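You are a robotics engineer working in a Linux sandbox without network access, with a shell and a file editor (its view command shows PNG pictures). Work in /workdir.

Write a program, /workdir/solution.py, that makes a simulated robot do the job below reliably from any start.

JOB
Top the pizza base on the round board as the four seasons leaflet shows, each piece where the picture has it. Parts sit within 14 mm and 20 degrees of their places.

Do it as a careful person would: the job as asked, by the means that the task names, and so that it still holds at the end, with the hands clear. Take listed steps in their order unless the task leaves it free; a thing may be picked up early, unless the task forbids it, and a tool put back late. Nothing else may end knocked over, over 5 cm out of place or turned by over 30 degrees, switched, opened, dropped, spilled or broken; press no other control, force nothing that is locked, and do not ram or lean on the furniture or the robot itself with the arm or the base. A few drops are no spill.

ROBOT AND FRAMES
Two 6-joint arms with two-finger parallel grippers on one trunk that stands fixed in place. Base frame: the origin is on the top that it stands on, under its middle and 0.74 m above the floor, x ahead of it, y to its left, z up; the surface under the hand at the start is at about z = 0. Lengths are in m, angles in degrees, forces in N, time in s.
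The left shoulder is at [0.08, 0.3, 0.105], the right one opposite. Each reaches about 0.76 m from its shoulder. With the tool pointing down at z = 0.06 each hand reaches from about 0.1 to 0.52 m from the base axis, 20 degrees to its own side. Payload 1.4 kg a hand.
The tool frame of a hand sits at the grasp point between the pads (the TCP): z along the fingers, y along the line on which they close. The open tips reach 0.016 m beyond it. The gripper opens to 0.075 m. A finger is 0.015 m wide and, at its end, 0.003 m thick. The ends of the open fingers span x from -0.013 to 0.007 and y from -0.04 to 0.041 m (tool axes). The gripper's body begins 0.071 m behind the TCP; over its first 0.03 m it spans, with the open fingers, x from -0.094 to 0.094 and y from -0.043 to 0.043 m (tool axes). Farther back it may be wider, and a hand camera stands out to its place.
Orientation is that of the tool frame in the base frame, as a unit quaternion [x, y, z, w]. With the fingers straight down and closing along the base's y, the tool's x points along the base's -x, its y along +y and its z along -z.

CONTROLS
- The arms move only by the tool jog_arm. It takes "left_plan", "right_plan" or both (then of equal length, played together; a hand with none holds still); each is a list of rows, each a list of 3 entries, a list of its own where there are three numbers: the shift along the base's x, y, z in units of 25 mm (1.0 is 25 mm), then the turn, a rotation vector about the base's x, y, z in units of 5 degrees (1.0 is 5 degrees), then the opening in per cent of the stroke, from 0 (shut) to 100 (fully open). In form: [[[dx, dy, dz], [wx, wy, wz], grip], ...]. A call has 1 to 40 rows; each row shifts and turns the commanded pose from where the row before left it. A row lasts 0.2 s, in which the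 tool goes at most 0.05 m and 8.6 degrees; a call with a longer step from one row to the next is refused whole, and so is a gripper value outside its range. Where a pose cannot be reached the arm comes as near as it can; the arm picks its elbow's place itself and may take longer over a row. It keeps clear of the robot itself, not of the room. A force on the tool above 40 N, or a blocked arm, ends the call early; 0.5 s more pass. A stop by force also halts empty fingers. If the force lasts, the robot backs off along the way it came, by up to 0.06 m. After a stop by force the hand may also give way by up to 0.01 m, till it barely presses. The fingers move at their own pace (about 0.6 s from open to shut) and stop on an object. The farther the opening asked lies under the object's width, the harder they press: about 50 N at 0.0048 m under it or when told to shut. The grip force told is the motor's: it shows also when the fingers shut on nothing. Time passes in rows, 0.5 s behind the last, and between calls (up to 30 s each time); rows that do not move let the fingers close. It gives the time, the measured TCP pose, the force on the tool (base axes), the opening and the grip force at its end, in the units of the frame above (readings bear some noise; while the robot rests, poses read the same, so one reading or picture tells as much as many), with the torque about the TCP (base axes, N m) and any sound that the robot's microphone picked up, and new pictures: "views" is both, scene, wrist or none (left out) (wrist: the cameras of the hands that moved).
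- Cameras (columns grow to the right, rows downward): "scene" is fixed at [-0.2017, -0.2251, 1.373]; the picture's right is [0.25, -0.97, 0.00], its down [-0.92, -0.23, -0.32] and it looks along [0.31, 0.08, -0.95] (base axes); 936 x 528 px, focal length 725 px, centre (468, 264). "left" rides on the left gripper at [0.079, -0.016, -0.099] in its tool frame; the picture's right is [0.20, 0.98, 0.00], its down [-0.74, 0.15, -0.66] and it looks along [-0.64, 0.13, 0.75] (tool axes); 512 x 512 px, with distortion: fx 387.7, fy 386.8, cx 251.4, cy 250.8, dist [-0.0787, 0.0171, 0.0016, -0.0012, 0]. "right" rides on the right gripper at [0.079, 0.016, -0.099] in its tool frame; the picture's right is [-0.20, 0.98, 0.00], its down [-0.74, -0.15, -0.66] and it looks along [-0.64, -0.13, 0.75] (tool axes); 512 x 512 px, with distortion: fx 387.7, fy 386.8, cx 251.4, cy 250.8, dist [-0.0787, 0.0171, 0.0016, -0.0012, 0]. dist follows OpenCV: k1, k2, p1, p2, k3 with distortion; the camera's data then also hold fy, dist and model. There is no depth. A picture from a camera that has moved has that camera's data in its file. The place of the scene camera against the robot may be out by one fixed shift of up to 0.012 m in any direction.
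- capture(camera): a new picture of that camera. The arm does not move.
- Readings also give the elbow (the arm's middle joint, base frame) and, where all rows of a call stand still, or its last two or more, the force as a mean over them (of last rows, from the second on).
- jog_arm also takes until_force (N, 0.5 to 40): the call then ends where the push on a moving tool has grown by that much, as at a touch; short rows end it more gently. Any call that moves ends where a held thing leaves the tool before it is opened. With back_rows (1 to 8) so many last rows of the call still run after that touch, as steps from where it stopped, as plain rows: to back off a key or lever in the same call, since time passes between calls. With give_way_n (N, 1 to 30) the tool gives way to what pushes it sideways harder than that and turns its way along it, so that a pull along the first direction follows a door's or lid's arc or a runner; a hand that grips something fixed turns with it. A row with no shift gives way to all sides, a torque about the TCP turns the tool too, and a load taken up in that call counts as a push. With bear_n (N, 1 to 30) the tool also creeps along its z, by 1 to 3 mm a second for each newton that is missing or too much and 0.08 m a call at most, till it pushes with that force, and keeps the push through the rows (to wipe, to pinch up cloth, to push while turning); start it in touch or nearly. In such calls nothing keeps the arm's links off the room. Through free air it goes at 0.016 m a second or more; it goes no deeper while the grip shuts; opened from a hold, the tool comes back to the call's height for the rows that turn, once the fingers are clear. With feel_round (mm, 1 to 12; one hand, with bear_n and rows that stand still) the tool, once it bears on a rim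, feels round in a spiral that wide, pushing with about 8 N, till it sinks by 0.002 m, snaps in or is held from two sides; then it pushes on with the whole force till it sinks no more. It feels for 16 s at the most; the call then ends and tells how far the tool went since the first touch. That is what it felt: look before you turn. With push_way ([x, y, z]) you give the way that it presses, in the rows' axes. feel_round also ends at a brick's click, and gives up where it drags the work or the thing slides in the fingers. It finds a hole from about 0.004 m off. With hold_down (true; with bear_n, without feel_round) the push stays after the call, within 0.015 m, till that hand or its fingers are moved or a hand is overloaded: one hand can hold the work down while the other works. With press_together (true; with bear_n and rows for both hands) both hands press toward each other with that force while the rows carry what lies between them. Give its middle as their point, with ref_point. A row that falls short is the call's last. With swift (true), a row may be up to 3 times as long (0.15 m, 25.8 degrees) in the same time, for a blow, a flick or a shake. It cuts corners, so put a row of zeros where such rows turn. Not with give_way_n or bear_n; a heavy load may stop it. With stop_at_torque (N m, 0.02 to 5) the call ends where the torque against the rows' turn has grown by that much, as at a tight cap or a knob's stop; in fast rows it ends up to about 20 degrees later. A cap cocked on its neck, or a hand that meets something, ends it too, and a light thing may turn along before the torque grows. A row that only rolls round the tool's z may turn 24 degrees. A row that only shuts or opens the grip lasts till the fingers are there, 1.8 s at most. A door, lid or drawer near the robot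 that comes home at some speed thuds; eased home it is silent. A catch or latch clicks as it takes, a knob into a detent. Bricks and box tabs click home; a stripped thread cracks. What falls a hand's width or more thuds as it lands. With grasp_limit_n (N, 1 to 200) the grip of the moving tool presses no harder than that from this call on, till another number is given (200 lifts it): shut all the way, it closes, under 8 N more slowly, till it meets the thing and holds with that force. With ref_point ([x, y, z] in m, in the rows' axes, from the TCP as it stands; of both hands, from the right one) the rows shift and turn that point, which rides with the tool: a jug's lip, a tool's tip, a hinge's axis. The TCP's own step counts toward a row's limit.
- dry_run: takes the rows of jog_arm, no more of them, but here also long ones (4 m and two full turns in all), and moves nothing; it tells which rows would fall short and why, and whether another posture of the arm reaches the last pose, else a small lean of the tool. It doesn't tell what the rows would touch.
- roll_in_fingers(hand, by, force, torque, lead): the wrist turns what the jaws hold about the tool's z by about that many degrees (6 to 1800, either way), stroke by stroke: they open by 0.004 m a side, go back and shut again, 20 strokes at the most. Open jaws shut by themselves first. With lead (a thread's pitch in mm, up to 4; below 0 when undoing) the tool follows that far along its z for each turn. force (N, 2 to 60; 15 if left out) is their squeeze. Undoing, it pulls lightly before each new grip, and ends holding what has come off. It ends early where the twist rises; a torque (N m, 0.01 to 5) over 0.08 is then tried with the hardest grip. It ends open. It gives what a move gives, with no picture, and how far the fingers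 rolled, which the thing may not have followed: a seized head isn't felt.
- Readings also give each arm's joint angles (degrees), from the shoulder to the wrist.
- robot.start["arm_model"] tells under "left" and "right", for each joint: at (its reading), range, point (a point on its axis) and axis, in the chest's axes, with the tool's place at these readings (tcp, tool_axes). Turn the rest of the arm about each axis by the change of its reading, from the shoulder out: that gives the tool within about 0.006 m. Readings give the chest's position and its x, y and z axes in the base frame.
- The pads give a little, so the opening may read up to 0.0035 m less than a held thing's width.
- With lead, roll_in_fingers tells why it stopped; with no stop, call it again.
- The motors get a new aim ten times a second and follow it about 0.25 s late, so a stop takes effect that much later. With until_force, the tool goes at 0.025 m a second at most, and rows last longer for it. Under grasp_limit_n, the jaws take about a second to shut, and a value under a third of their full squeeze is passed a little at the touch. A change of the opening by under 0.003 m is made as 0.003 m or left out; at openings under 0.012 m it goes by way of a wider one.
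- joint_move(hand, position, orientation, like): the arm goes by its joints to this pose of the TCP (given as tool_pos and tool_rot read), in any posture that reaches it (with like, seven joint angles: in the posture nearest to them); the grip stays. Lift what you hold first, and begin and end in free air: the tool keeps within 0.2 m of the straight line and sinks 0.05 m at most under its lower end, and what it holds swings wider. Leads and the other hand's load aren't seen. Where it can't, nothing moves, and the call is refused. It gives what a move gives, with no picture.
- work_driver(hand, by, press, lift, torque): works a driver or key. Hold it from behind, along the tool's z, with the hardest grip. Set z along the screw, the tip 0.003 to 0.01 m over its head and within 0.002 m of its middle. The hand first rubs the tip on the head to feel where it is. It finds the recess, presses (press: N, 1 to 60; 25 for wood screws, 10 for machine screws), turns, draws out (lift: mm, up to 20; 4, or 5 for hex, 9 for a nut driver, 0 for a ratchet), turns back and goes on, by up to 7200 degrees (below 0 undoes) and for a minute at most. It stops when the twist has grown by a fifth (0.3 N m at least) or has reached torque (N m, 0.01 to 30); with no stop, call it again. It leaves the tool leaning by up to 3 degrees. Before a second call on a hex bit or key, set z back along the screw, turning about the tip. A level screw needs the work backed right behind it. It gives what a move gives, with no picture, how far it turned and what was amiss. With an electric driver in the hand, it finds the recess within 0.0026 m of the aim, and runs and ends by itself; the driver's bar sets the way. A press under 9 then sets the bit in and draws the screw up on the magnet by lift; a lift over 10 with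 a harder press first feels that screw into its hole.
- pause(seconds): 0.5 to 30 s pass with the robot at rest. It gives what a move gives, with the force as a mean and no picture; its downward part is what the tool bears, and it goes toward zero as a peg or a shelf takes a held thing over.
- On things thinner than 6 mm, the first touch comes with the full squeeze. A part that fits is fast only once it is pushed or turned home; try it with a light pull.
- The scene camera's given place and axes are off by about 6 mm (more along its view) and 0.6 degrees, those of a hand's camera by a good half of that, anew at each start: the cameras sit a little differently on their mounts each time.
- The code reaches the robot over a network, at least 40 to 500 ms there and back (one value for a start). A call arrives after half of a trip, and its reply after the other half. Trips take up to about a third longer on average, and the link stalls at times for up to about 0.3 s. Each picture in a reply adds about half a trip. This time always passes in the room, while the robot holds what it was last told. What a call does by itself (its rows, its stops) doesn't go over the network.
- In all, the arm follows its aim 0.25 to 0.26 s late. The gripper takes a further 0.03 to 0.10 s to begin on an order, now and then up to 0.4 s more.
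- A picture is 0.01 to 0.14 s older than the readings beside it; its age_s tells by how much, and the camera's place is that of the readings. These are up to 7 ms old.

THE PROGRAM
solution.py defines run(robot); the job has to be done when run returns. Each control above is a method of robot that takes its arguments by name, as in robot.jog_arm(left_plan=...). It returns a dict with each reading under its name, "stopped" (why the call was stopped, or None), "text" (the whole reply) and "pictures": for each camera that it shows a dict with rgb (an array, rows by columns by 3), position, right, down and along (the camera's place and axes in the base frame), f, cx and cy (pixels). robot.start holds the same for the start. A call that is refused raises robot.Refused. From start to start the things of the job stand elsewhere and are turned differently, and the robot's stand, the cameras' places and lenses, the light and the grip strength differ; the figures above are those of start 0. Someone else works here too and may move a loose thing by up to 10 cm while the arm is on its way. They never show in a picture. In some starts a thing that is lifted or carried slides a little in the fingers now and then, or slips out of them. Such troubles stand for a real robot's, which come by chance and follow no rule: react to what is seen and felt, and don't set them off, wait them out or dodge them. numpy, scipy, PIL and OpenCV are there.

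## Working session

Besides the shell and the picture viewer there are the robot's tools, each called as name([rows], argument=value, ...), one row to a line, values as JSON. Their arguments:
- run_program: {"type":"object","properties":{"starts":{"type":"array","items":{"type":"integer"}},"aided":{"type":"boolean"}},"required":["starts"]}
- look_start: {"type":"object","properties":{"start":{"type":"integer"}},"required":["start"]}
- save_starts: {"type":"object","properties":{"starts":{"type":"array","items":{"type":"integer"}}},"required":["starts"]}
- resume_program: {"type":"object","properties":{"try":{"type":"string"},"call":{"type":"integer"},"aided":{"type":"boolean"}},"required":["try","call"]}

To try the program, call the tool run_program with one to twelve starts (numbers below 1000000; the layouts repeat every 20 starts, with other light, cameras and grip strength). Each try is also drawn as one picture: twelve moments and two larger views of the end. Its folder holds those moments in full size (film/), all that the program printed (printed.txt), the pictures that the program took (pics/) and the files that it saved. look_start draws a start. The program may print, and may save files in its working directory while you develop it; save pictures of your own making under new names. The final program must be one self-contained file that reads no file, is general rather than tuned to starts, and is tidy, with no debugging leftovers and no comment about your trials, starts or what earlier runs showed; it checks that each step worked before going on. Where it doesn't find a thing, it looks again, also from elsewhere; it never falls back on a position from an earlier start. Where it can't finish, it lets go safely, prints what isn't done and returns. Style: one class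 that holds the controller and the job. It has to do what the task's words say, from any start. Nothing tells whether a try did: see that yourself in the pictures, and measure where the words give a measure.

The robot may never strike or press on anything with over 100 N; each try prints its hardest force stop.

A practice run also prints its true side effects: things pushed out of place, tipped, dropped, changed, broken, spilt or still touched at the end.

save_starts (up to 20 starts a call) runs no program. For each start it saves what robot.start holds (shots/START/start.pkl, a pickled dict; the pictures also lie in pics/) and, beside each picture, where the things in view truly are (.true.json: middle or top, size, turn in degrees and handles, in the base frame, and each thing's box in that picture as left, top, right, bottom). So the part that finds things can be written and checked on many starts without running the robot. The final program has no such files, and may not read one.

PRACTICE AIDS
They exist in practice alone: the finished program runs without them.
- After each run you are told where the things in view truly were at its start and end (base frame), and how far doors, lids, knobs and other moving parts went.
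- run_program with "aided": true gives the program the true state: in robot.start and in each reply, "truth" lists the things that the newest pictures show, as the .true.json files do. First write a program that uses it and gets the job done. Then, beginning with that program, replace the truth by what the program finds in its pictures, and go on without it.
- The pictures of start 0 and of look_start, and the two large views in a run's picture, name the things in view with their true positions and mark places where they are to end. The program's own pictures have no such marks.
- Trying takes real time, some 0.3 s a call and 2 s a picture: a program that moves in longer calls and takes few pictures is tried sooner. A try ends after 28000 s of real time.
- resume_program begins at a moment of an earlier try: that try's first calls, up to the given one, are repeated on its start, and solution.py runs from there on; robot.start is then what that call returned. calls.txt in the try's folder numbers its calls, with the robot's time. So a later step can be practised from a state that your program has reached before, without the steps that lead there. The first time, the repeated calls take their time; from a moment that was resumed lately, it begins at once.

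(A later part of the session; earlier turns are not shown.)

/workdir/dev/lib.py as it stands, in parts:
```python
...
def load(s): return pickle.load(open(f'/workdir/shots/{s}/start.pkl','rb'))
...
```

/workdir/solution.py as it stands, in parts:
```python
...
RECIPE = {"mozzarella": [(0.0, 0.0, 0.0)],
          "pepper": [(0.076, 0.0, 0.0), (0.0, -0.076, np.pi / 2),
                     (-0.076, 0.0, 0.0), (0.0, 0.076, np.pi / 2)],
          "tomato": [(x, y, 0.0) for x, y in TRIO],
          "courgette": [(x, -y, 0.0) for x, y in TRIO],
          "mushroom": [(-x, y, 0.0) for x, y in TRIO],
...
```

View /workdir/tmp/a.png

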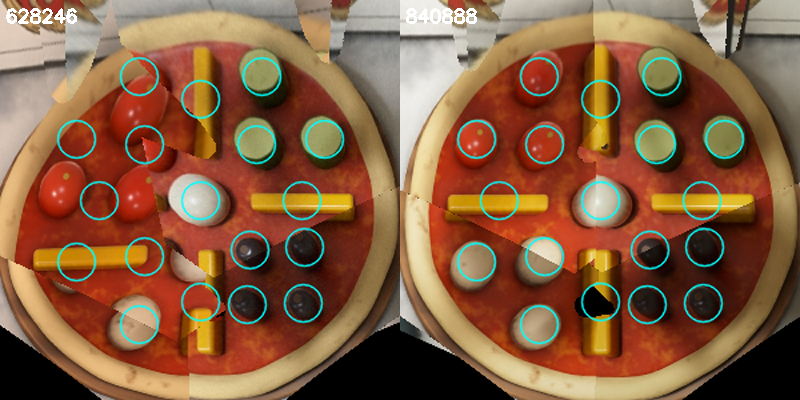

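```bash
cd /workdir && cmp solution.py dev/core.py && echo same && ls runs/035_start628246 && ls runs/035_start628246/pics | grep png | tail -12 && cat runs/035_start628246/printed.txt | tail -30; cat dev/fin3.py
```

```text
same
calls.txt
film
film.png
pics
printed.txt
solution.py
394_right.png
400_right.png
402_right.png
416_right.png
422_right.png
424_right.png
433_right.png
439_right.png
441_right.png
443_right.png
446_left.png
448_left.png
The pizza is topped.
from off import *
import json
exec(open('fin.py').read().split('\n')[2])
NOM=[(k,np.array([x,y,SAUCE_Z,a])) for k,P in RECIPE.items() for x,y,a in P]
ims=[];labs=[]
for d in ['../runs/035_start628246','../runs/035_start840888']:
    n=int(d.split('start')[-1]);c=np.array(CEN[n%20])+[.001,0];F=sorted(glob.glob(d+'/pics/*.png'),key=lambda f:int(os.path.basename(f).split('_')[0]))[-4:]
    best={};acc=np.zeros((300,300,3));W=np.zeros((300,300))
    for f in F:
        s=json.load(open(f[:-3]+'json'));raw=cv2.imread(f)[...,::-1];cam=np.eye(4);cam[:3,:3]=Rotation.from_matrix(np.transpose([s['right'],s['down'],s['along']])).as_matrix();cam[:3,3]=np.array(s['position'])-[*c,0]
        v=Record(rgb=smooth(raw.astype(np.float32),.8),dist=np.array(s['dist']),lens=np.array([[s['f'],0,s['cx']],[0,s['fy'],s['cy']],[0,0,1]]),camera=cam,gap=.075)
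        m=np.eye(4);sg=-1 if 'left' in f else 1;m[:3,:3]=Rotation.from_matrix(np.transpose([[-.2*sg,.98,0],[-.74,-.15*sg,-.66],[-.64,-.13*sg,.75]])).as_matrix();m[:3,3]=[.079,.016*sg,-.099];v.mount=m;v.free=free_mask(v,10)
        cam[:2,3]-=find_sauce([v],(0,0),.2,.002)[0]
        fl=lambda p:np.full(p.shape[:-1],SAUCE_Z)
        for it in range(4):
            P=[p for p in find_pieces(v,fl) if np.hypot(*p.spot[:2])<.15];M=[]
            for p in P:
                j=min((j for j,(k,q) in enumerate(NOM) if k==p.kind),key=lambda j:distance(NOM[j][1],p.spot))
                if distance(NOM[j][1],p.spot)<.03: M.append((j,p,project(v,(p.spot[:3]+[0,0,.009])[None])[0]))
            if it==3 or len(M)<3: break
            X=np.array([NOM[j][1][:3]+[0,0,.009] for j,_,_ in M]);U=np.array([u for *_,u in M])
            x=least_squares(lambda x:np.r_[(project(v,X,cam@rigid(x[:3],x[3:]))-U).ravel()/5,x[:3]/.01,x[3:]/.05],np.zeros(6),loss='soft_l1').x;v.camera=cam@rigid(x[:3],x[3:])
        for j,p,_ in M:
            if p.sure and (j not in best or p.range<best[j].range): best[j]=p
        g=np.arange(-.15,.1495,.001);y,x=np.meshgrid(-g,-g);G=np.dstack([x,y,0*x+.028]);px=project(v,G);w=sample(cv2.erode(v.free,disc(3)),px)/(distance(G,v.camera[:3,3])+.02);up=w>W;acc[up]=sample(raw,px)[up];W=np.maximum(W,w)
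    print(n,'seen',len(best),'worst mm',round(max(distance(NOM[j][1],p.spot) for j,p in best.items())*1e3,1),'unseen',[(NOM[j][0],*NOM[j][1][:2].round(3).tolist()) for j in range(18) if j not in best])
    b=acc.astype(np.uint8)
    for _,q in NOM: cv2.circle(b,(int(round(150-q[1]*1e3)),int(round(150-q[0]*1e3))),14,(0,255,255),1,cv2.LINE_AA)
    ims.append(b);labs.append(n)
mont(ims,'../tmp/a.png',2,400,labs)
```

```bash
cd /workdir && python3 -c "
import cv2,numpy as np
d='runs/035_start628246/pics/'
I=[cv2.imread(d+f) for f in ['441_right.png','443_right.png','446_left.png','448_left.png']]
I=[cv2.resize(i,(700,700),interpolation=cv2.INTER_CUBIC) for i in I]
cv2.imwrite('tmp/b.png',np.vstack([np.hstack(I[:2]),np.hstack(I[2:])]))
"; ls runs/035_start628246/film
```

```text
00_0s.png
01_23s.png
02_60s.png
03_83s.png
04_132s.png
05_170s.png
06_248s.png
07_308s.png
08_387s.png
09_485s.png
10_674s.png
11_751s.png
```

View /workdir/tmp/b.png

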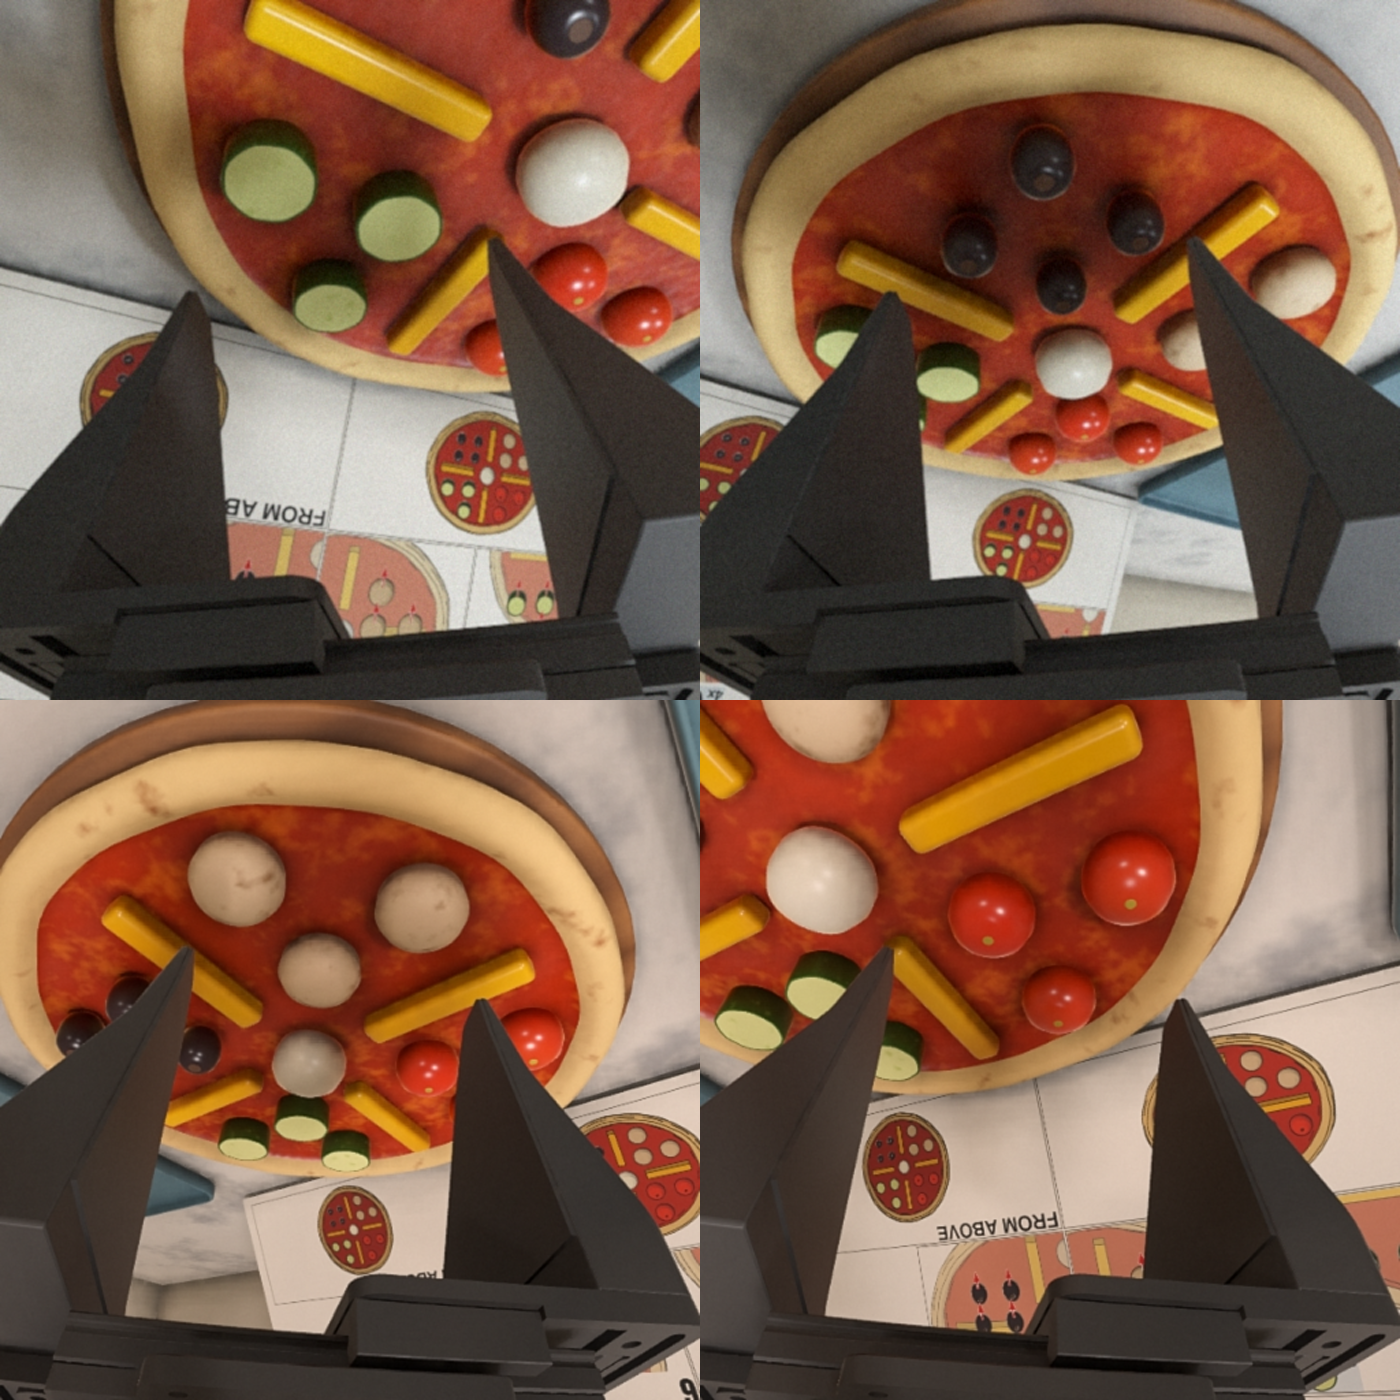

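```bash
cd /workdir && grep -n -A9 "^RECIPE" solution.py; python3 - <<'E'
import cv2,json,numpy as np,itertools
import solution as S
from scipy.optimize import least_squares
from scipy.spatial.transform import Rotation as R
s=json.load(open('runs/035_start628246/pics/446_left.json'))
K=np.array([[s['f'],0,s['cx']],[0,s['fy'],s['cy']],[0,0,1]]);D=np.array(s['dist'],float)
px=lambda u,v:np.array([u,v-700])*512/700
print({k:[tuple(np.round(np.array(p[:2])*1e3)) for p in P] for k,P in S.RECIPE.items()})
obs={'moz':[(309,1063)],'tom':[(427,1068),(533,1038)],'cou':[(301,1116),(243,1138),(346,1150)],'oli':[(198,1050),(132,1000),(80,1034)],'pep':[(450,998),(184,960),(215,1096),(388,1116)]}
key={k[:3]:k for k in S.RECIPE};print(key)
Rc=np.array([s['right'],s['down'],s['along']]);Rc=R.from_matrix(Rc).as_matrix();p=np.array(s['position'])
def back(u,Rc,p,z):
    n=cv2.undistortPoints(np.array([[u]],float),K,D)[0,0];d=Rc.T@[*n,1];return (p+d*(z-p[2])/d[2])[:2]
z=S.SAUCE_Z+.009
c=back(px(309,1063),Rc,p,z);X=[];U=[]
for k,L in obs.items():
    kk=key.get(k) or [q for q in S.RECIPE if 'strip' in q or 'pepper' in q][0]
    for u in L:
        b=back(px(*u),Rc,p,z)-c;q=min(S.RECIPE[kk],key=lambda q:np.hypot(*(b-q[:2])));X.append([*(c+q[:2]),z-(.004 if k=='pep' else 0)]);U.append(px(*u))
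X=np.array(X);U=np.array(U)
def cam(x): return Rc@R.from_rotvec(x[3:]).as_matrix(),p+x[:3]
def res(x):
    r,t=cam(x);return (cv2.projectPoints((X-t)@r.T,np.zeros(3),np.zeros(3),K,D)[0][:,0]-U).ravel()
f=least_squares(res,np.zeros(6));r,t=cam(f.x);print('rms px',np.sqrt(np.mean(f.fun**2)).round(1))
for u in [(237,878),(422,908),(319,970)]:
    b=back(px(*u),r,t,z)-c;print((b*1e3).round(1),'off mm',round(min(np.hypot(*(b-q[:2])) for q in S.RECIPE[key['mus']])*1e3,1))
E
cmp solution.py runs/035_start628246/solution.py && echo "final file = the one tried"
```

```text
21:RECIPE = {"mozzarella": [(0.0, 0.0, 0.0)],
22-          "pepper": [(0.076, 0.0, 0.0), (0.0, -0.076, np.pi / 2),
23-                     (-0.076, 0.0, 0.0), (0.0, 0.076, np.pi / 2)],
24-          "tomato": [(x, y, 0.0) for x, y in TRIO],
25-          "courgette": [(x, -y, 0.0) for x, y in TRIO],
26-          "mushroom": [(-x, y, 0.0) for x, y in TRIO],
27-          "olive": [(-x, -y, 0.0) for x, y in QUARTET]}
28-NEAR_ENOUGH, STRAIGHT_ENOUGH = 0.008, np.radians(10)
29-
30-TRAY_Z, SAUCE_Z, CRUST_Z, CARRY_Z = 0.004, 0.017, 0.028, 0.052
{'mozzarella': [(np.float64(0.0), np.float64(0.0))], 'pepper': [(np.float64(76.0), np.float64(0.0)), (np.float64(0.0), np.float64(-76.0)), (np.float64(-76.0), np.float64(0.0)), (np.float64(0.0), np.float64(76.0))], 'tomato': [(np.float64(42.0), np.float64(42.0)), (np.float64(93.0), np.float64(46.0)), (np.float64(46.0), np.float64(93.0))], 'courgette': [(np.float64(42.0), np.float64(-42.0)), (np.float64(93.0), np.float64(-46.0)), (np.float64(46.0), np.float64(-93.0))], 'mushroom': [(np.float64(-42.0), np.float64(42.0)), (np.float64(-93.0), np.float64(46.0)), (np.float64(-46.0), np.float64(93.0))], 'olive': [(np.float64(-37.0), np.float64(-37.0)), (np.float64(-78.0), np.float64(-35.0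)), (np.float64(-35.0), np.float64(-78.0)), (np.float64(-77.0), np.float64(-77.0))]}
{'moz': 'mozzarella', 'pep': 'pepper', 'tom': 'tomato', 'cou': 'courgette', 'mus': 'mushroom', 'oli': 'olive'}
rms px 2.2
[-94.5  49.3] off mm 3.6
[-48.6  91.9] off mm 2.9
[-45.2  43.6] off mm 3.0
final file = the one tried
```

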